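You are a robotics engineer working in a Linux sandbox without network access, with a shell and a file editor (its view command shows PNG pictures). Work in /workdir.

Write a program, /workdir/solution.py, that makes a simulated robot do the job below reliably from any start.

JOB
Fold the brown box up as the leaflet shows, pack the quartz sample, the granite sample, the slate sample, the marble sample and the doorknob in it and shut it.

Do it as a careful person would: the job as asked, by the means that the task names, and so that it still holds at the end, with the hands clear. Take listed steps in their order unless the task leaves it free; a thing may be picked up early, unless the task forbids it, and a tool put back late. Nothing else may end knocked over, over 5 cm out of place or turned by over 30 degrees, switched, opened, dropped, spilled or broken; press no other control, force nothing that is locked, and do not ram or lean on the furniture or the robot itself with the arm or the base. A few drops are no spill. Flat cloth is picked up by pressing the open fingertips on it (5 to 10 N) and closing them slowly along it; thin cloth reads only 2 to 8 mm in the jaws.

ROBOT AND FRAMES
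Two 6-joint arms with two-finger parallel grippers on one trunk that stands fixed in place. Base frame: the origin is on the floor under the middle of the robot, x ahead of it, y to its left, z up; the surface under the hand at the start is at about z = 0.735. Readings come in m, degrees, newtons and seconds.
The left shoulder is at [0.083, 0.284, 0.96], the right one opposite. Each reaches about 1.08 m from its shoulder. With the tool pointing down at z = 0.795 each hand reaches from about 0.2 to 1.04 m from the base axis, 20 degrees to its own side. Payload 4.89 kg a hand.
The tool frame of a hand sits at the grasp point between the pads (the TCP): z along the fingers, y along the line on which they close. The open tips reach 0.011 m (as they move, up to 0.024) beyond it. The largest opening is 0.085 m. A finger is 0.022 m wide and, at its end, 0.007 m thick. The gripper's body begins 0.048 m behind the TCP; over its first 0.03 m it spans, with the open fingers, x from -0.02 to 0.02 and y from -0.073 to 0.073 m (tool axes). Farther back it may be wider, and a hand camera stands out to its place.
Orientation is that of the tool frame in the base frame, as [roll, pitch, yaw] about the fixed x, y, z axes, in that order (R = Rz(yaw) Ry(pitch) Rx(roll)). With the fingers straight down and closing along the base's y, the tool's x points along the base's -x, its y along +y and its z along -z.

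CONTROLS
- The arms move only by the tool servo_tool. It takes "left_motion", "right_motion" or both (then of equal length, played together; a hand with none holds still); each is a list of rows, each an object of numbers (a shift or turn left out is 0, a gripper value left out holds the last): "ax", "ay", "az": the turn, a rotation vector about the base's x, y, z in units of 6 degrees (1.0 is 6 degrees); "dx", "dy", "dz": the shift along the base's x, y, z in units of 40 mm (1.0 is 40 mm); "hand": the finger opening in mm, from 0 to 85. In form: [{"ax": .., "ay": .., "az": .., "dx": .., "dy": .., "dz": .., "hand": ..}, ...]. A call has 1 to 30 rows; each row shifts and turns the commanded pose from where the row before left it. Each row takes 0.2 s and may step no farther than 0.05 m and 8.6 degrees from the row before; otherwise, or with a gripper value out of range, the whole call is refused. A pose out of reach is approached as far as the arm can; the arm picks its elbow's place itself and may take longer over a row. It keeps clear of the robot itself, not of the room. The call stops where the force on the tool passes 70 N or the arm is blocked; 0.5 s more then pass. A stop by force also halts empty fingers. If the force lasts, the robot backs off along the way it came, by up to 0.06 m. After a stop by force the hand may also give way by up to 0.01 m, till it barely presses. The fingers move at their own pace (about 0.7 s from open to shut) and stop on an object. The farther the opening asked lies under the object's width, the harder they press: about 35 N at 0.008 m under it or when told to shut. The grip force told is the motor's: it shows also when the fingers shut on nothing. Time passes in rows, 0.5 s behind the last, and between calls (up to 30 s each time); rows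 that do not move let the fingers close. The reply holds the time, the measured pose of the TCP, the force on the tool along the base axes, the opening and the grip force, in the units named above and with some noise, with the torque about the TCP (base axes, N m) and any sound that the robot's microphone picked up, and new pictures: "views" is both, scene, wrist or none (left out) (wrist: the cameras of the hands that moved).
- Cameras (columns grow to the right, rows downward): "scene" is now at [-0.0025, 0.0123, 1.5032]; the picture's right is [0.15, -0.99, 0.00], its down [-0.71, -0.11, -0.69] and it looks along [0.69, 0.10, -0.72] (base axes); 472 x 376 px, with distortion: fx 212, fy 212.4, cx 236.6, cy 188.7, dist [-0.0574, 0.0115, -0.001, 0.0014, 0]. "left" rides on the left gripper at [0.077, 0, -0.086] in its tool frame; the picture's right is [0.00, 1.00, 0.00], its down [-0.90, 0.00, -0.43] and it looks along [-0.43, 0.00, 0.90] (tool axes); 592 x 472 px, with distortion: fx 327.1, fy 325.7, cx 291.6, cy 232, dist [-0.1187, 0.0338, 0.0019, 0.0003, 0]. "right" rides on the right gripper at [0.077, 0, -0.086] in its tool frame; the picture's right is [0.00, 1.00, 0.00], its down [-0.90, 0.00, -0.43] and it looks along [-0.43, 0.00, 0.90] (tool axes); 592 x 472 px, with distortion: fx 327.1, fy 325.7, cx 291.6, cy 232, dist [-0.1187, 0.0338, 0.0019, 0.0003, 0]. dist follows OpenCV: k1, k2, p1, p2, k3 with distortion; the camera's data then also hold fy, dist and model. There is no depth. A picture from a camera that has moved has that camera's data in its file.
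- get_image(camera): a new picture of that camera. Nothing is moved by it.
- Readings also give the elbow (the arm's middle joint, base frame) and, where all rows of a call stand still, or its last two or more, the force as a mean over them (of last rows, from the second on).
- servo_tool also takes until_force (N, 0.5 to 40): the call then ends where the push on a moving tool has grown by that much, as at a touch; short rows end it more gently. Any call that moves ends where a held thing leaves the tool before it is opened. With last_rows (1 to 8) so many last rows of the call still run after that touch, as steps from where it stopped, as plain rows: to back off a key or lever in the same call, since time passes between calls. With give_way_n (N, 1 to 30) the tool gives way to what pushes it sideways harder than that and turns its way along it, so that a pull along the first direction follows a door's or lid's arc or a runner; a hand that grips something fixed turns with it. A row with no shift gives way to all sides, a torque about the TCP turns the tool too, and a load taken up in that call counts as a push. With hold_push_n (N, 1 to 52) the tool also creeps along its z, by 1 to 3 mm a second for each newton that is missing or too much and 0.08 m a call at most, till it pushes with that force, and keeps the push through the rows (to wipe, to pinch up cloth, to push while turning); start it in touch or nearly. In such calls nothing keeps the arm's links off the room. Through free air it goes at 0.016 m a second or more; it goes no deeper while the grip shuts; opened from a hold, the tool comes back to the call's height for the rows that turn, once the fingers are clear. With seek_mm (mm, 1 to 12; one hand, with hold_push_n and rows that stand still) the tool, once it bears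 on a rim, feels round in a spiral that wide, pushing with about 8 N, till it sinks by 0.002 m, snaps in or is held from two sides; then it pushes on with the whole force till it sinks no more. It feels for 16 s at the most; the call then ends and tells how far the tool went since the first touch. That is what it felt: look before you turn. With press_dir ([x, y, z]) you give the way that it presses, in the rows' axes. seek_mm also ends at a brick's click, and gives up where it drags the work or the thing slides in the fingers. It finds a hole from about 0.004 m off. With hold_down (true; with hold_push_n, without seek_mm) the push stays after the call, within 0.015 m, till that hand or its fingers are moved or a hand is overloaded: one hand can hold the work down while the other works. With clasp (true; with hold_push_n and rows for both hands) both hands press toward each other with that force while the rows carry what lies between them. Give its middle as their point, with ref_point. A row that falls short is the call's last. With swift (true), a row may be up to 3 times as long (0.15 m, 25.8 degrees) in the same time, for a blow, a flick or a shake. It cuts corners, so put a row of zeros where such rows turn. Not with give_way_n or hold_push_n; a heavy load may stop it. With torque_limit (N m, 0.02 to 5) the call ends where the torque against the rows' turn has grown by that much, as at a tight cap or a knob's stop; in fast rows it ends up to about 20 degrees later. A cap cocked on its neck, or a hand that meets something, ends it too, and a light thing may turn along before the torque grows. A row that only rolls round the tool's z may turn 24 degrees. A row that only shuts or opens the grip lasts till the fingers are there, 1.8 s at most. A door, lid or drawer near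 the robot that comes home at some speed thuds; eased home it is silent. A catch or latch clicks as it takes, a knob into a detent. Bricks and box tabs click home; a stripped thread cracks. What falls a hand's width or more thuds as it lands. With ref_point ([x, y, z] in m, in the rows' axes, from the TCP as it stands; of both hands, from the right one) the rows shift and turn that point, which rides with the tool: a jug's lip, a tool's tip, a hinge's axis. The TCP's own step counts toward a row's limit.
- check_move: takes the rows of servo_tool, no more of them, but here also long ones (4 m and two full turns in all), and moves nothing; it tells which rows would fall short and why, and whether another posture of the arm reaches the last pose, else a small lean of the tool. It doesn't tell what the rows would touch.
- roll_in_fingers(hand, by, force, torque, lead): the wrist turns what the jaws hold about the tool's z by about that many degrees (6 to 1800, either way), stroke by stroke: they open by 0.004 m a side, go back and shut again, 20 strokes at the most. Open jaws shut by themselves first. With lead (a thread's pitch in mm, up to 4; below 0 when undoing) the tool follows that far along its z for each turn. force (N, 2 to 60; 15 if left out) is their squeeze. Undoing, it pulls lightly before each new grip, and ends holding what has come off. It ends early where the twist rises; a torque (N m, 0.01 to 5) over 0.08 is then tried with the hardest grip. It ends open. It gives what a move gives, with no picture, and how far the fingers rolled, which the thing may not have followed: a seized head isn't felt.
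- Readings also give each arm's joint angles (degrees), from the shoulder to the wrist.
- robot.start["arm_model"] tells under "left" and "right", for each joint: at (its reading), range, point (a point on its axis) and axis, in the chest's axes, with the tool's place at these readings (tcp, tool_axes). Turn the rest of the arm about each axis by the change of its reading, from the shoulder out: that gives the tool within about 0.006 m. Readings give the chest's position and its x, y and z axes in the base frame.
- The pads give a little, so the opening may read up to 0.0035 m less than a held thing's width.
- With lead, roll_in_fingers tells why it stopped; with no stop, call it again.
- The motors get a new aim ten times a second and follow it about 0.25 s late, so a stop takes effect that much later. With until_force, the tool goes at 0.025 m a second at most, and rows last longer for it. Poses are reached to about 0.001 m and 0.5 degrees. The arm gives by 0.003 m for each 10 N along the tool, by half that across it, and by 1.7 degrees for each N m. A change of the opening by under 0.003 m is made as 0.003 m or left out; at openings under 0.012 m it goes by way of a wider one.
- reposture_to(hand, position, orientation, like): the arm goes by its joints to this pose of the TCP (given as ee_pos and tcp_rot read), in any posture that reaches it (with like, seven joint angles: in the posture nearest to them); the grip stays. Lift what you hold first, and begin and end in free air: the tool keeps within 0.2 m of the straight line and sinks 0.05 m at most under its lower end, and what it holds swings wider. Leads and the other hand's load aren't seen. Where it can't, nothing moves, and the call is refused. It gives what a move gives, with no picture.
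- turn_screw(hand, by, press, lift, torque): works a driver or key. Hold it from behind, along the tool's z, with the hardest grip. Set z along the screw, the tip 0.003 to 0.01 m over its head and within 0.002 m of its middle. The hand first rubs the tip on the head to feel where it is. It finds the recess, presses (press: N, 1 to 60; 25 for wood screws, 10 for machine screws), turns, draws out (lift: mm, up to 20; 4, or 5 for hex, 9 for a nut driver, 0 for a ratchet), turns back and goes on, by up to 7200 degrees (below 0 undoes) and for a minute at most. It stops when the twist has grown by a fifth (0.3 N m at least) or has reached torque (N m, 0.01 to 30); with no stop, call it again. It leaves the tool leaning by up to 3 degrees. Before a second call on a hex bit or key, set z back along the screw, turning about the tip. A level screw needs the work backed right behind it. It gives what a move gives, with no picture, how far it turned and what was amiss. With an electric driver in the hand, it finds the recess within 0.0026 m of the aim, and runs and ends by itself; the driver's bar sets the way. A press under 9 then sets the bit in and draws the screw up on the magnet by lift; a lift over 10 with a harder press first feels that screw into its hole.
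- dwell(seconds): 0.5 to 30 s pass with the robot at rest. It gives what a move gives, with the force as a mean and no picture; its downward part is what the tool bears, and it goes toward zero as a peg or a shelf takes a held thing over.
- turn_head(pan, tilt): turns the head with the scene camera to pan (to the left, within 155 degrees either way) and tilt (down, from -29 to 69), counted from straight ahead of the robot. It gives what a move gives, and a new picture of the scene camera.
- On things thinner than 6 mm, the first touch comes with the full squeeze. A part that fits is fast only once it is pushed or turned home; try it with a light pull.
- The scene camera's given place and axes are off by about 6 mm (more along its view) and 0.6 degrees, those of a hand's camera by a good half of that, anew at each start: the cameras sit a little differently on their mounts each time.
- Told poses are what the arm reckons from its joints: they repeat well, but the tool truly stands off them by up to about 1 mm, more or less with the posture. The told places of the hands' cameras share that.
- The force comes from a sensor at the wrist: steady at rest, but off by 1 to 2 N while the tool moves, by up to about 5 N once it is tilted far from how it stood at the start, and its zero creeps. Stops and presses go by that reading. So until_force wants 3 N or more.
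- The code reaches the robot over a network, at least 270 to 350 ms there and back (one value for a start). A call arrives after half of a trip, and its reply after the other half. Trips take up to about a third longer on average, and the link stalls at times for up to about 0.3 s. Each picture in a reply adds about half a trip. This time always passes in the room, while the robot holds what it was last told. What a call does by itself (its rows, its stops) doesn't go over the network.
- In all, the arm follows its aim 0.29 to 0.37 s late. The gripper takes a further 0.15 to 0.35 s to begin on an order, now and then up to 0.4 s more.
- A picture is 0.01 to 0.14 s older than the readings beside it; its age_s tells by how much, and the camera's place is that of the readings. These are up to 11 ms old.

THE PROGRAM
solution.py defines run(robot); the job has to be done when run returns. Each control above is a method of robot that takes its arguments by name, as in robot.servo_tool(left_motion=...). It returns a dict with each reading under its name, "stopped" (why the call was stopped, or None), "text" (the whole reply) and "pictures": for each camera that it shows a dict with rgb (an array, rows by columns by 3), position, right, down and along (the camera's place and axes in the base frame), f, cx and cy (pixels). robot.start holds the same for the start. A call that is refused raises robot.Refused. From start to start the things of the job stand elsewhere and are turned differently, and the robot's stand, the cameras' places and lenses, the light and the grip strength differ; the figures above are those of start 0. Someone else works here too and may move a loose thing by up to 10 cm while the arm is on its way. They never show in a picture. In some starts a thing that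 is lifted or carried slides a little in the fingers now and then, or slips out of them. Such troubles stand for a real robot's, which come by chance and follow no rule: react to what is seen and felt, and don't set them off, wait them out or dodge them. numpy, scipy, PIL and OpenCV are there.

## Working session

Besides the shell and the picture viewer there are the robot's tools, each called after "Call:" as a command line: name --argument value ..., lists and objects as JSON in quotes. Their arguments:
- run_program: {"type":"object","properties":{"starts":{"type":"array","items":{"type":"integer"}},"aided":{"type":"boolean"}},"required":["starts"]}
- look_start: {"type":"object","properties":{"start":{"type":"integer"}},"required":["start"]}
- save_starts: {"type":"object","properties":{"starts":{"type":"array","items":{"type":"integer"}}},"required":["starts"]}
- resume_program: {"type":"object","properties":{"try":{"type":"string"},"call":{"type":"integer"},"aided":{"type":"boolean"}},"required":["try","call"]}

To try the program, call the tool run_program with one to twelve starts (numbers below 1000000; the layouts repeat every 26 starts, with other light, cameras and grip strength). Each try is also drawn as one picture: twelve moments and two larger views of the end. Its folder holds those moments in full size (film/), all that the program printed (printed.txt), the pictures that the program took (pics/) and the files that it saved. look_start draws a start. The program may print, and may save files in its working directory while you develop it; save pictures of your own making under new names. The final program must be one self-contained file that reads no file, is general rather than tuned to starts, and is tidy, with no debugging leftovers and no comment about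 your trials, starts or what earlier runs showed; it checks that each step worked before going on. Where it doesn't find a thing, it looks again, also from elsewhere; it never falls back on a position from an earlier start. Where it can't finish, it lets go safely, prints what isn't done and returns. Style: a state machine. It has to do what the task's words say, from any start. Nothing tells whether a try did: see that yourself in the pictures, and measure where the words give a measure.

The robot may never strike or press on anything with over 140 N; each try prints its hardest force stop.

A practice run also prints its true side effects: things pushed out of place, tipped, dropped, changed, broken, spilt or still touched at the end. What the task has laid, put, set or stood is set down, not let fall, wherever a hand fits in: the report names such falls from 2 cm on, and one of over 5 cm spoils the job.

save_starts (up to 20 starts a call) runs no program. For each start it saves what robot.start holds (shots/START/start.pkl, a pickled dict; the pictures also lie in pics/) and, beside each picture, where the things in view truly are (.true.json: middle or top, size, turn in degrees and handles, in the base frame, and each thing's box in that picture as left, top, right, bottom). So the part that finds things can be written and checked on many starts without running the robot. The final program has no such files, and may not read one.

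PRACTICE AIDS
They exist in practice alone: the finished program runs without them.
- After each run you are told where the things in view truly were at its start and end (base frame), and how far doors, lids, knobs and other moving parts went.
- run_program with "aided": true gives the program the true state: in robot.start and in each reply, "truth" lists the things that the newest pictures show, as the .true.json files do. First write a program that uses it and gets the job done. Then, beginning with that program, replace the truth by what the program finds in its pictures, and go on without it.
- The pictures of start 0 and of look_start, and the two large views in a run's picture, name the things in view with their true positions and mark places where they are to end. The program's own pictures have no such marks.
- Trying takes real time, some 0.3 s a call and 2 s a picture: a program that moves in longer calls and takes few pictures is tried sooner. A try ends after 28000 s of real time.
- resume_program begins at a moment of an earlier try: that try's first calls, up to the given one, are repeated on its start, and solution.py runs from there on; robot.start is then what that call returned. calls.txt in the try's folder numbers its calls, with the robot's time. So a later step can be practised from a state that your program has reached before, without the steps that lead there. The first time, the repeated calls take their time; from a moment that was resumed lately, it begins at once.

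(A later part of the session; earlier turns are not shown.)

Call:
run_program --starts '[140,166,192,178,204,230,154,180,102,128]' --aided true

```text
start 140: the program ran to its end; ended at 61 s after 35 calls; force stops 0; side effects: none; picture: runs/052_start140/film.png
truly, at the start (base frame, m): brown box middle [0.869, 0.236, 0.738], turned -5.0 degrees; quartz sample middle [0.77, -0.091, 0.753], turned -90.0 degrees; brown box inside top [0.869, 0.237, 0.74], turned -5.0 degrees; granite sample middle [0.77, -0.023, 0.753], turned -90.0 degrees; slate sample middle [0.856, -0.091, 0.753], turned -90.0 degrees; marble sample middle [0.856, -0.023, 0.753], turned -90.0 degrees; doorknob middle [0.932, -0.057, 0.754], turned -90.0 degrees; brown box left front ear middle [0.759, 0.138, 0.737], turned to 0.5 degrees (shut 90.0, open 0.0); brown box left side middle [0.768, 0.245, 0.737], turned to 0.2 degrees (shut 90.0, open 0.0); brown box left back ear middle [0.779, 0.35, 0.738], turned to -0.0 degrees (shut 90.0, open 0.0); brown box front wall middle [0.859, 0.13, 0.738], turned to 0.3 degrees (shut 90.0, open 0.0); brown box wall top middle [0.856, 0.103, 0.737], turned to 0.0 degrees (shut 90.0, open 0.0); brown box inner wall middle [0.854, 0.076, 0.737], turned to 0.0 degrees (shut 90.0, open 0.0)
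truly, at the end (base frame, m): brown box middle [0.816, 0.22, 0.738], turned -4.0 degrees; quartz sample middle [0.771, -0.091, 0.753], turned -90.0 degrees; brown box inside top [0.816, 0.222, 0.74], turned -4.0 degrees; granite sample middle [0.774, -0.021, 0.753], turned -90.0 degrees; slate sample middle [0.857, -0.091, 0.753], turned -90.0 degrees; marble sample middle [0.857, -0.023, 0.753], turned -90.0 degrees; doorknob middle [0.933, -0.057, 0.754], turned -90.0 degrees; brown box front wall middle [0.808, 0.115, 0.737], turned to 1.0 degrees (shut 90.0, open 0.0); brown box wall top middle [0.806, 0.088, 0.737], turned to 0.4 degrees (shut 90.0, open 0.0); brown box inner wall middle [0.804, 0.061, 0.738], turned to 0.3 degrees (shut 90.0, open 0.0); brown box left front ear middle [0.708, 0.121, 0.737], turned to 1.1 degrees (shut 90.0, open 0.0); brown box right front ear middle [0.909, 0.106, 0.739], turned to 0.9 degrees (shut 90.0, open 0.0); brown box left side middle [0.716, 0.228, 0.737], turned to 0.4 degrees (shut 90.0, open 0.0); brown box right side middle [0.917, 0.213, 0.74], turned to 1.8 degrees (shut 90.0, open 0.0); blue swatch board middle [0.851, -0.057, 0.739], turned -90.0 degrees; brown box back wall middle [0.824, 0.326, 0.739], turned to -1.6 degrees (shut 90.0, open 0.0)
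truly, parts that move: brown box left front ear turns from 90 (shut) to 0 (open) degrees: 0.5 at the start, 0.5 to 1.2 on the way, 1.1 at the end; brown box left side turns from 90 (shut) to 0 (open) degrees: 0.2 at the start, 0.2 to 0.4 on the way, 0.4 at the end; brown box left back ear turns from 90 (shut) to 0 (open) degrees: -0 at the start, -0 to -0 on the way, -0 at the end; brown box front wall turns from 90 (shut) to 0 (open) degrees: 0.3 at the start, 0.3 to 1.1 on the way, 1 at the end; brown box wall top turns from 90 (shut) to 0 (open) degrees: 0 at the start, 0 to 0.4 on the way, 0.4 at the end; brown box inner wall turns from 90 (shut) to 0 (open) degrees: 0 at the start, 0 to 0.3 on the way, 0.3 at the end; brown box right front ear turns from 90 (shut) to 0 (open) degrees: -0 at the start, -0 to 1 on the way, 0.9 at the end; brown box back wall turns from 90 (shut) to 0 (open) degrees: -0.7 at the start, -3 to -0.7 on the way, -1.6 at the end
Trouble while trying to free_blank: the right hand does not bear on anything
END t59 n35  {}

start 166: the program ran to its end; ended at 55 s after 23 calls; force stops 0; side effects: none; picture: runs/052_start166/film.png
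truly, at the start (base frame, m): brown box middle [0.869, 0.236, 0.738], turned -5.0 degrees; quartz sample middle [0.77, -0.091, 0.753], turned -90.0 degrees; brown box inside top [0.869, 0.237, 0.74], turned -5.0 degrees; granite sample middle [0.77, -0.023, 0.753], turned -90.0 degrees; slate sample middle [0.856, -0.091, 0.753], turned -90.0 degrees; marble sample middle [0.856, -0.023, 0.753], turned -90.0 degrees; doorknob middle [0.932, -0.057, 0.754], turned -90.0 degrees; brown box left side middle [0.768, 0.245, 0.737], turned to 0.2 degrees (shut 90.0, open 0.0); brown box left back ear middle [0.779, 0.35, 0.738], turned to -0.0 degrees (shut 90.0, open 0.0); brown box left front ear middle [0.759, 0.138, 0.737], turned to 0.5 degrees (shut 90.0, open 0.0); brown box left lid wing middle [0.798, 0.453, 0.737], turned to 0.0 degrees (shut 90.0, open 0.0); brown box back wall middle [0.879, 0.341, 0.739], turned to -0.7 degrees (shut 90.0, open 0.0); brown box front wall middle [0.859, 0.13, 0.738], turned to 0.3 degrees (shut 90.0, open 0.0); brown box lid middle [0.888, 0.441, 0.738], turned to -0.3 degrees (shut 90.0, open 0.0); brown box wall top middle [0.856, 0.103, 0.737], turned to 0.0 degrees (shut 90.0, open 0.0); brown box inner wall middle [0.854, 0.076, 0.737], turned to 0.0 degrees (shut 90.0, open 0.0)
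truly, at the end (base frame, m): brown box middle [0.812, 0.218, 0.738], turned -4.0 degrees; quartz sample middle [0.771, -0.091, 0.753], turned -90.0 degrees; brown box inside top [0.812, 0.22, 0.739], turned -4.0 degrees; granite sample middle [0.774, -0.021, 0.753], turned -90.0 degrees; slate sample middle [0.857, -0.091, 0.753], turned -90.0 degrees; marble sample middle [0.857, -0.023, 0.753], turned -90.0 degrees; doorknob middle [0.933, -0.057, 0.754], turned -90.0 degrees; brown box front wall middle [0.805, 0.112, 0.737], turned to 0.8 degrees (shut 90.0, open 0.0); brown box wall top middle [0.803, 0.085, 0.737], turned to 1.3 degrees (shut 90.0, open 0.0); brown box inner wall middle [0.802, 0.058, 0.738], turned to 0.2 degrees (shut 90.0, open 0.0); brown box left front ear middle [0.705, 0.117, 0.737], turned to 0.9 degrees (shut 90.0, open 0.0); brown box right front ear middle [0.905, 0.104, 0.738], turned to 1.0 degrees (shut 90.0, open 0.0); brown box left side middle [0.712, 0.224, 0.737], turned to 0.2 degrees (shut 90.0, open 0.0); brown box right side middle [0.912, 0.211, 0.739], turned to 1.7 degrees (shut 90.0, open 0.0); blue swatch board middle [0.851, -0.057, 0.739], turned -90.0 degrees; brown box back wall middle [0.819, 0.323, 0.738], turned to -1.5 degrees (shut 90.0, open 0.0)
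truly, parts that move: brown box left side turns from 90 (shut) to 0 (open) degrees: 0.2 at the start, 0.2 to 0.3 on the way, 0.2 at the end; brown box left back ear turns from 90 (shut) to 0 (open) degrees: -0 at the start, -0 to -0 on the way, -0 at the end; brown box left front ear turns from 90 (shut) to 0 (open) degrees: 0.5 at the start, 0.5 to 1 on the way, 0.9 at the end; brown box left lid wing turns from 90 (shut) to 0 (open) degrees: 0 at the start, 0 to 0.1 on the way, 0.1 at the end; brown box back wall turns from 90 (shut) to 0 (open) degrees: -0.7 at the start, -3 to -0.5 on the way, -1.5 at the end; brown box front wall turns from 90 (shut) to 0 (open) degrees: 0.3 at the start, 0.3 to 1 on the way, 0.8 at the end; brown box lid turns from 90 (shut) to 0 (open) degrees: -0.3 at the start, -0.5 to 2.3 on the way, 0.8 at the end; brown box wall top turns from 90 (shut) to 0 (open) degrees: 0 at the start, 0 to 1.4 on the way, 1.3 at the end
Trouble while trying to free_blank: the right hand does not bear on anything
END t54 n23  {}

start 192: the program ran to its end; ended at 61 s after 34 calls; force stops 0; side effects: none; picture: runs/052_start192/film.png
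truly, at the start (base frame, m): brown box middle [0.869, 0.236, 0.738], turned -5.0 degrees; quartz sample middle [0.77, -0.091, 0.753], turned -90.0 degrees; brown box inside top [0.869, 0.237, 0.74], turned -5.0 degrees; granite sample middle [0.77, -0.023, 0.753], turned -90.0 degrees; slate sample middle [0.856, -0.091, 0.753], turned -90.0 degrees; marble sample middle [0.856, -0.023, 0.753], turned -90.0 degrees; doorknob middle [0.932, -0.057, 0.754], turned -90.0 degrees; brown box left front ear middle [0.759, 0.138, 0.737], turned to 0.5 degrees (shut 90.0, open 0.0); brown box left side middle [0.768, 0.245, 0.737], turned to 0.2 degrees (shut 90.0, open 0.0); brown box left back ear middle [0.779, 0.35, 0.738], turned to -0.0 degrees (shut 90.0, open 0.0); brown box front wall middle [0.859, 0.13, 0.738], turned to 0.3 degrees (shut 90.0, open 0.0); brown box wall top middle [0.856, 0.103, 0.737], turned to 0.0 degrees (shut 90.0, open 0.0); brown box inner wall middle [0.854, 0.076, 0.737], turned to 0.0 degrees (shut 90.0, open 0.0)
truly, at the end (base frame, m): brown box middle [0.813, 0.216, 0.738], turned -4.0 degrees; quartz sample middle [0.771, -0.091, 0.753], turned -90.0 degrees; brown box inside top [0.813, 0.218, 0.739], turned -4.0 degrees; granite sample middle [0.775, -0.02, 0.753], turned -90.0 degrees; slate sample middle [0.857, -0.091, 0.753], turned -90.0 degrees; marble sample middle [0.857, -0.023, 0.753], turned -90.0 degrees; doorknob middle [0.933, -0.057, 0.754], turned -90.0 degrees; brown box front wall middle [0.805, 0.111, 0.737], turned to 0.9 degrees (shut 90.0, open 0.0); brown box wall top middle [0.803, 0.084, 0.737], turned to 0.6 degrees (shut 90.0, open 0.0); brown box inner wall middle [0.801, 0.057, 0.738], turned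 to 0.2 degrees (shut 90.0, open 0.0); brown box left front ear middle [0.704, 0.117, 0.737], turned to 1.0 degrees (shut 90.0, open 0.0); brown box right front ear middle [0.905, 0.102, 0.738], turned to 1.1 degrees (shut 90.0, open 0.0); brown box left side middle [0.713, 0.224, 0.737], turned to 0.2 degrees (shut 90.0, open 0.0); brown box right side middle [0.913, 0.209, 0.739], turned to 1.8 degrees (shut 90.0, open 0.0); blue swatch board middle [0.851, -0.057, 0.739], turned -90.0 degrees; brown box back wall middle [0.821, 0.322, 0.738], turned to -1.6 degrees (shut 90.0, open 0.0)
truly, parts that move: brown box left front ear turns from 90 (shut) to 0 (open) degrees: 0.5 at the start, 0.5 to 1.3 on the way, 1 at the end; brown box left side turns from 90 (shut) to 0 (open) degrees: 0.2 at the start, 0.2 to 0.3 on the way, 0.2 at the end; brown box left back ear turns from 90 (shut) to 0 (open) degrees: -0 at the start, -0 to -0 on the way, -0 at the end; brown box front wall turns from 90 (shut) to 0 (open) degrees: 0.3 at the start, 0.3 to 1.2 on the way, 0.9 at the end; brown box wall top turns from 90 (shut) to 0 (open) degrees: 0 at the start, 0 to 0.6 on the way, 0.6 at the end; brown box inner wall turns from 90 (shut) to 0 (open) degrees: 0 at the start, 0 to 0.2 on the way, 0.2 at the end; brown box right front ear turns from 90 (shut) to 0 (open) degrees: -0 at the start, -0 to 1.3 on the way, 1.1 at the end; brown box back wall turns from 90 (shut) to 0 (open) degrees: -0.7 at the start, -3 to -0.7 on the way, -1.6 at the end
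Trouble while trying to free_blank: the right hand does not bear on anything
END t59 n34  {}

start 178: the program ran to its end; ended at 43 s after 24 calls; force stops 0; side effects: none; picture: runs/052_start178/film.png
truly, at the start (base frame, m): brown box middle [0.815, 0.239, 0.738], turned -11.0 degrees; quartz sample middle [0.715, -0.111, 0.753], turned -84.0 degrees; brown box inside top [0.816, 0.241, 0.74], turned -11.0 degrees; granite sample middle [0.708, -0.044, 0.753], turned -84.0 degrees; slate sample middle [0.801, -0.102, 0.753], turned -84.0 degrees; marble sample middle [0.794, -0.034, 0.753], turned -84.0 degrees; doorknob middle [0.873, -0.06, 0.754], turned -84.0 degrees; brown box left back ear middle [0.737, 0.362, 0.739], turned to -0.0 degrees (shut 90.0, open 0.0); brown box left side middle [0.717, 0.259, 0.737], turned to 0.2 degrees (shut 90.0, open 0.0); brown box left lid wing middle [0.768, 0.462, 0.737], turned to -0.0 degrees (shut 90.0, open 0.0); brown box back wall middle [0.836, 0.343, 0.739], turned to -0.9 degrees (shut 90.0, open 0.0); brown box lid middle [0.856, 0.442, 0.738], turned to -0.3 degrees (shut 90.0, open 0.0); brown box left front ear middle [0.696, 0.154, 0.737], turned to 0.6 degrees (shut 90.0, open 0.0); brown box right back ear middle [0.935, 0.323, 0.74], turned to -0.4 degrees (shut 90.0, open 0.0); brown box front wall middle [0.795, 0.135, 0.737], turned to 0.4 degrees (shut 90.0, open 0.0); brown box lid flap middle [0.875, 0.536, 0.737], turned to 0.1 degrees (shut 90.0, open 0.0)
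truly, at the end (base frame, m): brown box middle [0.797, 0.245, 0.738], turned -12.0 degrees; quartz sample middle [0.716, -0.111, 0.753], turned -84.0 degrees; brown box inside top [0.798, 0.246, 0.739], turned -12.0 degrees; granite sample middle [0.709, -0.043, 0.753], turned -84.0 degrees; slate sample middle [0.802, -0.101, 0.753], turned -84.0 degrees; marble sample middle [0.799, -0.031, 0.753], turned -84.0 degrees; doorknob middle [0.874, -0.059, 0.754], turned -84.0 degrees; brown box front wall middle [0.776, 0.141, 0.737], turned to 0.7 degrees (shut 90.0, open 0.0); brown box wall top middle [0.77, 0.115, 0.737], turned to 0.3 degrees (shut 90.0, open 0.0); brown box inner wall middle [0.764, 0.088, 0.737], turned to 0.1 degrees (shut 90.0, open 0.0); brown box right front ear middle [0.874, 0.119, 0.738], turned to 0.7 degrees (shut 90.0, open 0.0); brown box left front ear middle [0.677, 0.161, 0.737], turned to 0.7 degrees (shut 90.0, open 0.0); brown box right side middle [0.896, 0.224, 0.738], turned to 0.8 degrees (shut 90.0, open 0.0); brown box left side middle [0.699, 0.266, 0.737], turned to 0.3 degrees (shut 90.0, open 0.0); blue swatch board middle [0.792, -0.068, 0.739], turned -84.0 degrees; brown box back wall middle [0.819, 0.348, 0.738], turned to -0.6 degrees (shut 90.0, open 0.0)
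truly, parts that move: brown box left back ear turns from 90 (shut) to 0 (open) degrees: -0 at the start, -0 to -0 on the way, -0 at the end; brown box left side turns from 90 (shut) to 0 (open) degrees: 0.2 at the start, 0.2 to 0.3 on the way, 0.3 at the end; brown box left lid wing turns from 90 (shut) to 0 (open) degrees: -0 at the start, -0 to -0 on the way, -0 at the end; brown box back wall turns from 90 (shut) to 0 (open) degrees: -0.9 at the start, -1 to -0.1 on the way, -0.6 at the end; brown box lid turns from 90 (shut) to 0 (open) degrees: -0.3 at the start, -0.5 to 0.3 on the way, -0.1 at the end; brown box left front ear turns from 90 (shut) to 0 (open) degrees: 0.6 at the start, 0.6 to 0.7 on the way, 0.7 at the end; brown box right back ear turns from 90 (shut) to 0 (open) degrees: -0.4 at the start, -0.4 to 1.5 on the way, 1.5 at the end; brown box front wall turns from 90 (shut) to 0 (open) degrees: 0.4 at the start, 0.4 to 0.8 on the way, 0.7 at the end
Trouble while trying to free_blank: the right hand does not bear on anything
END t42 n24  {}

start 204: the program ran to its end; ended at 38 s after 21 calls; force stops 0; side effects: none; picture: runs/052_start204/film.png
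truly, at the start (base frame, m): brown box middle [0.815, 0.239, 0.738], turned -11.0 degrees; quartz sample middle [0.715, -0.111, 0.753], turned -84.0 degrees; brown box inside top [0.816, 0.241, 0.74], turned -11.0 degrees; granite sample middle [0.708, -0.044, 0.753], turned -84.0 degrees; slate sample middle [0.801, -0.102, 0.753], turned -84.0 degrees; marble sample middle [0.794, -0.034, 0.753], turned -84.0 degrees; doorknob middle [0.873, -0.06, 0.754], turned -84.0 degrees; brown box left side middle [0.717, 0.259, 0.737], turned to 0.2 degrees (shut 90.0, open 0.0); brown box left back ear middle [0.737, 0.362, 0.739], turned to -0.0 degrees (shut 90.0, open 0.0); blue swatch board middle [0.791, -0.069, 0.739], turned -84.0 degrees; brown box left front ear middle [0.696, 0.154, 0.737], turned to 0.6 degrees (shut 90.0, open 0.0); brown box left lid wing middle [0.768, 0.462, 0.737], turned to -0.0 degrees (shut 90.0, open 0.0); brown box back wall middle [0.836, 0.343, 0.739], turned to -0.9 degrees (shut 90.0, open 0.0); brown box front wall middle [0.795, 0.135, 0.737], turned to 0.4 degrees (shut 90.0, open 0.0); brown box wall top middle [0.789, 0.109, 0.737], turned to 0.1 degrees (shut 90.0, open 0.0); brown box lid middle [0.856, 0.442, 0.738], turned to -0.3 degrees (shut 90.0, open 0.0)
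truly, at the end (base frame, m): brown box middle [0.796, 0.245, 0.738], turned -11.0 degrees; quartz sample middle [0.718, -0.11, 0.753], turned -84.0 degrees; brown box inside top [0.796, 0.247, 0.739], turned -11.0 degrees; granite sample middle [0.71, -0.042, 0.753], turned -84.0 degrees; slate sample middle [0.803, -0.101, 0.753], turned -84.0 degrees; marble sample middle [0.799, -0.031, 0.753], turned -83.0 degrees; doorknob middle [0.875, -0.059, 0.754], turned -84.0 degrees; brown box front wall middle [0.776, 0.142, 0.737], turned to 0.7 degrees (shut 90.0, open 0.0); brown box wall top middle [0.77, 0.115, 0.737], turned to 0.2 degrees (shut 90.0, open 0.0); brown box inner wall middle [0.765, 0.088, 0.738], turned to 0.1 degrees (shut 90.0, open 0.0); brown box right front ear middle [0.874, 0.121, 0.738], turned to 0.7 degrees (shut 90.0, open 0.0); brown box left front ear middle [0.676, 0.159, 0.737], turned to 0.8 degrees (shut 90.0, open 0.0); brown box right side middle [0.894, 0.226, 0.739], turned to 0.7 degrees (shut 90.0, open 0.0); brown box left side middle [0.697, 0.264, 0.737], turned to 0.3 degrees (shut 90.0, open 0.0); blue swatch board middle [0.794, -0.068, 0.739], turned -84.0 degrees; brown box back wall middle [0.816, 0.349, 0.738], turned to -0.2 degrees (shut 90.0, open 0.0)
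truly, parts that move: brown box left side turns from 90 (shut) to 0 (open) degrees: 0.2 at the start, 0.2 to 0.3 on the way, 0.3 at the end; brown box left back ear turns from 90 (shut) to 0 (open) degrees: -0 at the start, -0 to -0 on the way, -0 at the end; brown box left front ear turns from 90 (shut) to 0 (open) degrees: 0.6 at the start, 0.6 to 0.8 on the way, 0.8 at the end; brown box left lid wing turns from 90 (shut) to 0 (open) degrees: -0 at the start, -0 to -0 on the way, -0 at the end; brown box back wall turns from 90 (shut) to 0 (open) degrees: -0.9 at the start, -1.3 to -0 on the way, -0.2 at the end; brown box front wall turns from 90 (shut) to 0 (open) degrees: 0.4 at the start, 0.4 to 0.8 on the way, 0.7 at the end; brown box wall top turns from 90 (shut) to 0 (open) degrees: 0.1 at the start, 0.1 to 0.2 on the way, 0.2 at the end; brown box lid turns from 90 (shut) to 0 (open) degrees: -0.3 at the start, -0.5 to 0.5 on the way, -0 at the end
Trouble while trying to free_blank: the right hand does not bear on anything
END t37 n21  {}

start 230: the program ran to its end; ended at 41 s after 25 calls; force stops 0; side effects: none; picture: runs/052_start230/film.png
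truly, at the start (base frame, m): brown box middle [0.815, 0.239, 0.738], turned -11.0 degrees; quartz sample middle [0.716, -0.111, 0.753], turned -84.0 degrees; brown box inside top [0.816, 0.241, 0.74], turned -11.0 degrees; granite sample middle [0.708, -0.043, 0.753], turned -84.0 degrees; slate sample middle [0.801, -0.102, 0.753], turned -84.0 degrees; marble sample middle [0.794, -0.034, 0.753], turned -84.0 degrees; doorknob middle [0.873, -0.06, 0.754], turned -84.0 degrees; brown box left side middle [0.717, 0.259, 0.737], turned to 0.2 degrees (shut 90.0, open 0.0); brown box left front ear middle [0.696, 0.154, 0.737], turned to 0.6 degrees (shut 90.0, open 0.0); brown box left back ear middle [0.737, 0.362, 0.739], turned to -0.0 degrees (shut 90.0, open 0.0); brown box front wall middle [0.795, 0.136, 0.737], turned to 0.4 degrees (shut 90.0, open 0.0); brown box back wall middle [0.836, 0.343, 0.739], turned to -0.9 degrees (shut 90.0, open 0.0); brown box wall top middle [0.789, 0.109, 0.737], turned to 0.1 degrees (shut 90.0, open 0.0); brown box left lid wing middle [0.768, 0.462, 0.737], turned to -0.0 degrees (shut 90.0, open 0.0); brown box inner wall middle [0.784, 0.082, 0.737], turned to 0.1 degrees (shut 90.0, open 0.0); brown box lid middle [0.856, 0.442, 0.738], turned to -0.3 degrees (shut 90.0, open 0.0)
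truly, at the end (base frame, m): brown box middle [0.795, 0.245, 0.738], turned -11.0 degrees; quartz sample middle [0.717, -0.11, 0.753], turned -84.0 degrees; brown box inside top [0.796, 0.247, 0.739], turned -11.0 degrees; granite sample middle [0.709, -0.043, 0.753], turned -84.0 degrees; slate sample middle [0.802, -0.101, 0.753], turned -84.0 degrees; marble sample middle [0.798, -0.031, 0.753], turned -84.0 degrees; doorknob middle [0.874, -0.059, 0.754], turned -84.0 degrees; brown box front wall middle [0.776, 0.141, 0.737], turned to 0.7 degrees (shut 90.0, open 0.0); brown box wall top middle [0.771, 0.115, 0.737], turned to 0.4 degrees (shut 90.0, open 0.0); brown box inner wall middle [0.766, 0.088, 0.737], turned to 0.1 degrees (shut 90.0, open 0.0); brown box left front ear middle [0.677, 0.159, 0.737], turned to 0.8 degrees (shut 90.0, open 0.0); brown box right front ear middle [0.874, 0.121, 0.737], turned to 0.7 degrees (shut 90.0, open 0.0); brown box left side middle [0.696, 0.264, 0.738], turned to 0.3 degrees (shut 90.0, open 0.0); brown box right side middle [0.894, 0.227, 0.738], turned to 1.0 degrees (shut 90.0, open 0.0); blue swatch board middle [0.792, -0.068, 0.739], turned -84.0 degrees; brown box back wall middle [0.815, 0.349, 0.739], turned to -0.6 degrees (shut 90.0, open 0.0)
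truly, parts that move: brown box left side turns from 90 (shut) to 0 (open) degrees: 0.2 at the start, 0.2 to 0.3 on the way, 0.3 at the end; brown box left front ear turns from 90 (shut) to 0 (open) degrees: 0.6 at the start, 0.6 to 0.8 on the way, 0.8 at the end; brown box left back ear turns from 90 (shut) to 0 (open) degrees: -0 at the start, -0 to -0 on the way, -0 at the end; brown box front wall turns from 90 (shut) to 0 (open) degrees: 0.4 at the start, 0.4 to 0.8 on the way, 0.7 at the end; brown box back wall turns from 90 (shut) to 0 (open) degrees: -0.9 at the start, -0.9 to 0 on the way, -0.6 at the end; brown box wall top turns from 90 (shut) to 0 (open) degrees: 0.1 at the start, 0.1 to 0.4 on the way, 0.4 at the end; brown box left lid wing turns from 90 (shut) to 0 (open) degrees: -0 at the start, -0 to 0.1 on the way, 0.1 at the end; brown box inner wall turns from 90 (shut) to 0 (open) degrees: 0.1 at the start, 0.1 to 0.1 on the way, 0.1 at the end
Trouble while trying to free_blank: the right hand does not bear on anything
END t40 n25  {}

start 154: the program ran to its end; ended at 92 s after 41 calls; force stops 0; side effects: none; picture: runs/052_start154/film.png
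truly, at the start (base frame, m): brown box middle [0.698, 0.205, 0.737], turned -31.0 degrees; quartz sample middle [0.647, -0.171, 0.753], turned -82.0 degrees; brown box inside top [0.698, 0.206, 0.738], turned -31.0 degrees; granite sample middle [0.637, -0.104, 0.753], turned -82.0 degrees; slate sample middle [0.732, -0.159, 0.753], turned -82.0 degrees; marble sample middle [0.722, -0.091, 0.753], turned -82.0 degrees; doorknob middle [0.802, -0.114, 0.754], turned -82.0 degrees; brown box left front ear middle [0.556, 0.163, 0.737], turned to 0.0 degrees (shut 90.0, open 0.0); brown box left side middle [0.611, 0.256, 0.737], turned to 0.1 degrees (shut 90.0, open 0.0); blue swatch board middle [0.721, -0.126, 0.739], turned -82.0 degrees; brown box front wall middle [0.644, 0.114, 0.737], turned to -0.0 degrees (shut 90.0, open 0.0); brown box wall top middle [0.63, 0.09, 0.737], turned to 0.0 degrees (shut 90.0, open 0.0); brown box left back ear middle [0.665, 0.346, 0.737], turned to 0.0 degrees (shut 90.0, open 0.0); brown box inner wall middle [0.616, 0.067, 0.737], turned to 0.0 degrees (shut 90.0, open 0.0); brown box back wall middle [0.751, 0.296, 0.737], turned to 0.5 degrees (shut 90.0, open 0.0); brown box right front ear middle [0.73, 0.061, 0.737], turned to -0.0 degrees (shut 90.0, open 0.0)
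truly, at the end (base frame, m): brown box middle [0.674, 0.219, 0.737], turned -32.0 degrees; quartz sample middle [0.647, -0.171, 0.753], turned -82.0 degrees; brown box inside top [0.675, 0.221, 0.739], turned -32.0 degrees; granite sample middle [0.637, -0.104, 0.753], turned -82.0 degrees; slate sample middle [0.732, -0.159, 0.753], turned -82.0 degrees; marble sample middle [0.722, -0.091, 0.753], turned -82.0 degrees; doorknob middle [0.802, -0.114, 0.754], turned -82.0 degrees; brown box front wall middle [0.619, 0.129, 0.737], turned to 0.4 degrees (shut 90.0, open 0.0); brown box wall top middle [0.604, 0.106, 0.737], turned to 0.1 degrees (shut 90.0, open 0.0); brown box inner wall middle [0.59, 0.083, 0.737], turned to 0.0 degrees (shut 90.0, open 0.0); brown box right front ear middle [0.703, 0.075, 0.737], turned to 0.5 degrees (shut 90.0, open 0.0); brown box left front ear middle [0.532, 0.181, 0.737], turned to 0.4 degrees (shut 90.0, open 0.0); brown box right side middle [0.76, 0.166, 0.737], turned to 0.0 degrees (shut 90.0, open 0.0); brown box left side middle [0.589, 0.272, 0.737], turned to 0.2 degrees (shut 90.0, open 0.0); brown box back wall middle [0.73, 0.309, 0.737], turned to -1.7 degrees (shut 90.0, open 0.0); brown box right back ear middle [0.815, 0.255, 0.738], turned to -0.0 degrees (shut 90.0, open 0.0)
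truly, parts that move: brown box left front ear turns from 90 (shut) to 0 (open) degrees: 0 at the start, 0 to 0.4 on the way, 0.4 at the end; brown box left side turns from 90 (shut) to 0 (open) degrees: 0.1 at the start, 0.1 to 0.2 on the way, 0.2 at the end; brown box front wall turns from 90 (shut) to 0 (open) degrees: -0 at the start, -0 to 0.5 on the way, 0.4 at the end; brown box wall top turns from 90 (shut) to 0 (open) degrees: 0 at the start, 0 to 0.1 on the way, 0.1 at the end; brown box left back ear turns from 90 (shut) to 0 (open) degrees: 0 at the start, 0 to 0.2 on the way, 0.2 at the end; brown box inner wall turns from 90 (shut) to 0 (open) degrees: 0 at the start, 0 to 0 on the way, 0 at the end; brown box back wall turns from 90 (shut) to 0 (open) degrees: 0.5 at the start, -2 to 0.5 on the way, -1.7 at the end; brown box right front ear turns from 90 (shut) to 0 (open) degrees: -0 at the start, -0 to 0.5 on the way, 0.5 at the end
END t91 n41  {}

start 180: the program ran to its end; ended at 89 s after 45 calls; force stops 0; side effects: none; picture: runs/052_start180/film.png
truly, at the start (base frame, m): brown box middle [0.698, 0.205, 0.737], turned -31.0 degrees; quartz sample middle [0.647, -0.171, 0.753], turned -82.0 degrees; brown box inside top [0.698, 0.206, 0.738], turned -31.0 degrees; granite sample middle [0.637, -0.104, 0.753], turned -82.0 degrees; slate sample middle [0.732, -0.159, 0.753], turned -82.0 degrees; marble sample middle [0.722, -0.091, 0.753], turned -82.0 degrees; doorknob middle [0.802, -0.114, 0.754], turned -82.0 degrees; brown box left back ear middle [0.665, 0.346, 0.737], turned to 0.0 degrees (shut 90.0, open 0.0); brown box left side middle [0.611, 0.256, 0.737], turned to 0.1 degrees (shut 90.0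, open 0.0); brown box back wall middle [0.751, 0.296, 0.737], turned to 0.5 degrees (shut 90.0, open 0.0); brown box left lid wing middle [0.726, 0.431, 0.738], turned to -0.0 degrees (shut 90.0, open 0.0); brown box lid middle [0.802, 0.382, 0.738], turned to 0.4 degrees (shut 90.0, open 0.0); blue swatch board middle [0.721, -0.126, 0.739], turned -82.0 degrees; brown box left front ear middle [0.556, 0.163, 0.737], turned to 0.0 degrees (shut 90.0, open 0.0); brown box right back ear middle [0.838, 0.244, 0.737], turned to -0.0 degrees (shut 90.0, open 0.0); brown box front wall middle [0.644, 0.114, 0.737], turned to -0.0 degrees (shut 90.0, open 0.0)
truly, at the end (base frame, m): brown box middle [0.69, 0.208, 0.737], turned -33.0 degrees; quartz sample middle [0.647, -0.171, 0.753], turned -82.0 degrees; brown box inside top [0.691, 0.21, 0.738], turned -33.0 degrees; granite sample middle [0.637, -0.104, 0.753], turned -82.0 degrees; slate sample middle [0.732, -0.159, 0.753], turned -82.0 degrees; marble sample middle [0.722, -0.091, 0.753], turned -82.0 degrees; doorknob middle [0.802, -0.114, 0.754], turned -82.0 degrees; brown box front wall middle [0.633, 0.119, 0.737], turned to 0.0 degrees (shut 90.0, open 0.0); brown box wall top middle [0.618, 0.096, 0.737], turned to 0.2 degrees (shut 90.0, open 0.0); brown box inner wall middle [0.603, 0.074, 0.737], turned to 0.0 degrees (shut 90.0, open 0.0); brown box right front ear middle [0.716, 0.063, 0.737], turned to 0.1 degrees (shut 90.0, open 0.0); brown box left front ear middle [0.548, 0.173, 0.737], turned to 0.1 degrees (shut 90.0, open 0.0); brown box right side middle [0.775, 0.153, 0.737], turned to 0.0 degrees (shut 90.0, open 0.0); brown box left side middle [0.606, 0.263, 0.737], turned to 0.3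 degrees (shut 90.0, open 0.0); brown box back wall middle [0.748, 0.297, 0.737], turned to 0.5 degrees (shut 90.0, open 0.0); brown box right back ear middle [0.832, 0.242, 0.737], turned to 0.2 degrees (shut 90.0, open 0.0)
truly, parts that move: brown box left back ear turns from 90 (shut) to 0 (open) degrees: 0 at the start, 0 to 0.2 on the way, 0.2 at the end; brown box left side turns from 90 (shut) to 0 (open) degrees: 0.1 at the start, 0.1 to 0.3 on the way, 0.3 at the end; brown box back wall turns from 90 (shut) to 0 (open) degrees: 0.5 at the start, -0.1 to 0.5 on the way, 0.5 at the end; brown box left lid wing turns from 90 (shut) to 0 (open) degrees: -0 at the start, -0 to 0.4 on the way, 0.4 at the end; brown box lid turns from 90 (shut) to 0 (open) degrees: 0.4 at the start, 0.1 to 6.6 on the way, 1.5 at the end; brown box left front ear turns from 90 (shut) to 0 (open) degrees: 0 at the start, 0 to 0.1 on the way, 0.1 at the end; brown box right back ear turns from 90 (shut) to 0 (open) degrees: -0 at the start, -0 to 0.2 on the way, 0.2 at the end; brown box front wall turns from 90 (shut) to 0 (open) degrees: -0 at the start, -0 to 0.1 on the way, 0 at the end
END t88 n45  {}

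start 102: the program ran to its end; ended at 85 s after 44 calls; force stops 0; side effects: none; picture: runs/052_start102/film.png
truly, at the start (base frame, m): brown box middle [0.698, 0.205, 0.737], turned -31.0 degrees; quartz sample middle [0.647, -0.171, 0.753], turned -82.0 degrees; brown box inside top [0.698, 0.206, 0.738], turned -31.0 degrees; granite sample middle [0.637, -0.104, 0.753], turned -82.0 degrees; slate sample middle [0.732, -0.159, 0.753], turned -82.0 degrees; marble sample middle [0.722, -0.091, 0.753], turned -82.0 degrees; doorknob middle [0.802, -0.114, 0.754], turned -82.0 degrees; brown box left front ear middle [0.556, 0.163, 0.737], turned to 0.0 degrees (shut 90.0, open 0.0); brown box wall top middle [0.63, 0.09, 0.737], turned to 0.0 degrees (shut 90.0, open 0.0); brown box inner wall middle [0.616, 0.067, 0.737], turned to 0.0 degrees (shut 90.0, open 0.0); brown box front wall middle [0.644, 0.114, 0.737], turned to -0.0 degrees (shut 90.0, open 0.0); brown box left side middle [0.611, 0.256, 0.737], turned to 0.1 degrees (shut 90.0, open 0.0); brown box right front ear middle [0.73, 0.061, 0.737], turned to -0.0 degrees (shut 90.0, open 0.0); brown box left back ear middle [0.665, 0.346, 0.737], turned to 0.0 degrees (shut 90.0, open 0.0); brown box right side middle [0.784, 0.153, 0.737], turned to -0.0 degrees (shut 90.0, open 0.0); brown box back wall middle [0.751, 0.296, 0.737], turned to 0.5 degrees (shut 90.0, open 0.0)
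truly, at the end (base frame, m): brown box middle [0.673, 0.22, 0.737], turned -33.0 degrees; quartz sample middle [0.647, -0.171, 0.753], turned -82.0 degrees; brown box inside top [0.674, 0.222, 0.738], turned -33.0 degrees; granite sample middle [0.637, -0.104, 0.753], turned -82.0 degrees; slate sample middle [0.732, -0.159, 0.753], turned -82.0 degrees; marble sample middle [0.722, -0.091, 0.753], turned -82.0 degrees; doorknob middle [0.802, -0.114, 0.754], turned -82.0 degrees; brown box front wall middle [0.615, 0.132, 0.737], turned to -0.0 degrees (shut 90.0, open 0.0); brown box wall top middle [0.601, 0.108, 0.737], turned to 0.3 degrees (shut 90.0, open 0.0); brown box inner wall middle [0.586, 0.086, 0.737], turned to 0.0 degrees (shut 90.0, open 0.0); brown box left front ear middle [0.53, 0.185, 0.737], turned to 0.1 degrees (shut 90.0, open 0.0); brown box right front ear middle [0.699, 0.076, 0.737], turned to 0.0 degrees (shut 90.0, open 0.0); brown box left side middle [0.588, 0.275, 0.737], turned to 0.3 degrees (shut 90.0, open 0.0); brown box right side middle [0.757, 0.166, 0.737], turned to 0.0 degrees (shut 90.0, open 0.0); brown box back wall middle [0.73, 0.309, 0.737], turned to 0.6 degrees (shut 90.0, open 0.0); brown box left back ear middle [0.645, 0.363, 0.737], turned to 0.3 degrees (shut 90.0, open 0.0)
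truly, parts that move: brown box left front ear turns from 90 (shut) to 0 (open) degrees: 0 at the start, 0 to 0.1 on the way, 0.1 at the end; brown box wall top turns from 90 (shut) to 0 (open) degrees: 0 at the start, 0 to 0.3 on the way, 0.3 at the end; brown box inner wall turns from 90 (shut) to 0 (open) degrees: 0 at the start, 0 to 0 on the way, 0 at the end; brown box front wall turns from 90 (shut) to 0 (open) degrees: -0 at the start, -0 to -0 on the way, -0 at the end; brown box left side turns from 90 (shut) to 0 (open) degrees: 0.1 at the start, 0.1 to 0.3 on the way, 0.3 at the end; brown box right front ear turns from 90 (shut) to 0 (open) degrees: -0 at the start, -0 to -0 on the way, 0 at the end; brown box left back ear turns from 90 (shut) to 0 (open) degrees: 0 at the start, 0 to 0.3 on the way, 0.3 at the end; brown box right side turns from 90 (shut) to 0 (open) degrees: -0 at the start, -0 to -0 on the way, 0 at the end
END t84 n44  {}

start 128: the program ran to its end; ended at 89 s after 47 calls; force stops 1, the hardest at 70 N; side effects: none; picture: runs/052_start128/film.png
truly, at the start (base frame, m): brown box middle [0.698, 0.205, 0.737], turned -31.0 degrees; quartz sample middle [0.647, -0.171, 0.753], turned -82.0 degrees; brown box inside top [0.698, 0.206, 0.738], turned -31.0 degrees; granite sample middle [0.637, -0.104, 0.753], turned -82.0 degrees; slate sample middle [0.732, -0.159, 0.753], turned -82.0 degrees; marble sample middle [0.722, -0.091, 0.753], turned -82.0 degrees; doorknob middle [0.802, -0.114, 0.754], turned -82.0 degrees; brown box back wall middle [0.751, 0.296, 0.737], turned to 0.5 degrees (shut 90.0, open 0.0); brown box left side middle [0.611, 0.256, 0.737], turned to 0.1 degrees (shut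 90.0, open 0.0); brown box left back ear middle [0.665, 0.346, 0.737], turned to 0.0 degrees (shut 90.0, open 0.0); brown box right side middle [0.784, 0.153, 0.737], turned to -0.0 degrees (shut 90.0, open 0.0); brown box right back ear middle [0.838, 0.244, 0.737], turned to -0.0 degrees (shut 90.0, open 0.0); brown box front wall middle [0.644, 0.114, 0.737], turned to -0.0 degrees (shut 90.0, open 0.0); brown box lid middle [0.802, 0.382, 0.738], turned to 0.4 degrees (shut 90.0, open 0.0); brown box left lid wing middle [0.726, 0.431, 0.738], turned to -0.0 degrees (shut 90.0, open 0.0); brown box left front ear middle [0.556, 0.163, 0.737], turned to 0.0 degrees (shut 90.0, open 0.0)
truly, at the end (base frame, m): brown box middle [0.683, 0.219, 0.737], turned -30.0 degrees; quartz sample middle [0.647, -0.171, 0.753], turned -82.0 degrees; brown box inside top [0.683, 0.22, 0.738], turned -30.0 degrees; granite sample middle [0.637, -0.104, 0.753], turned -82.0 degrees; slate sample middle [0.732, -0.159, 0.753], turned -82.0 degrees; marble sample middle [0.722, -0.091, 0.753], turned -82.0 degrees; doorknob middle [0.802, -0.114, 0.754], turned -82.0 degrees; brown box front wall middle [0.63, 0.127, 0.737], turned to 0.0 degrees (shut 90.0, open 0.0); brown box wall top middle [0.616, 0.103, 0.737], turned to 0.5 degrees (shut 90.0, open 0.0); brown box inner wall middle [0.603, 0.08, 0.737], turned to 0.2 degrees (shut 90.0, open 0.0); brown box right front ear middle [0.716, 0.076, 0.737], turned to 0.1 degrees (shut 90.0, open 0.0); brown box left front ear middle [0.542, 0.175, 0.737], turned to 0.2 degrees (shut 90.0, open 0.0); brown box right side middle [0.77, 0.169, 0.737], turned to 0.1 degrees (shut 90.0, open 0.0); brown box left side middle [0.595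, 0.269, 0.737], turned to 0.3 degrees (shut 90.0, open 0.0); brown box back wall middle [0.735, 0.311, 0.737], turned to 0.2 degrees (shut 90.0, open 0.0); brown box right back ear middle [0.822, 0.26, 0.737], turned to 0.9 degrees (shut 90.0, open 0.0)
truly, parts that move: brown box back wall turns from 90 (shut) to 0 (open) degrees: 0.5 at the start, -0.1 to 0.5 on the way, 0.2 at the end; brown box left side turns from 90 (shut) to 0 (open) degrees: 0.1 at the start, 0.1 to 0.4 on the way, 0.3 at the end; brown box left back ear turns from 90 (shut) to 0 (open) degrees: 0 at the start, 0 to 1.1 on the way, 1 at the end; brown box right side turns from 90 (shut) to 0 (open) degrees: -0 at the start, -0 to 0.1 on the way, 0.1 at the end; brown box right back ear turns from 90 (shut) to 0 (open) degrees: -0 at the start, -0 to 1.1 on the way, 0.9 at the end; brown box front wall turns from 90 (shut) to 0 (open) degrees: -0 at the start, -0 to 0.3 on the way, 0 at the end; brown box lid turns from 90 (shut) to 0 (open) degrees: 0.4 at the start, 0.1 to 1.1 on the way, 1.1 at the end; brown box left lid wing turns from 90 (shut) to 0 (open) degrees: -0 at the start, -0 to 1.3 on the way, 1.2 at the end
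END t88 n47  {}
```

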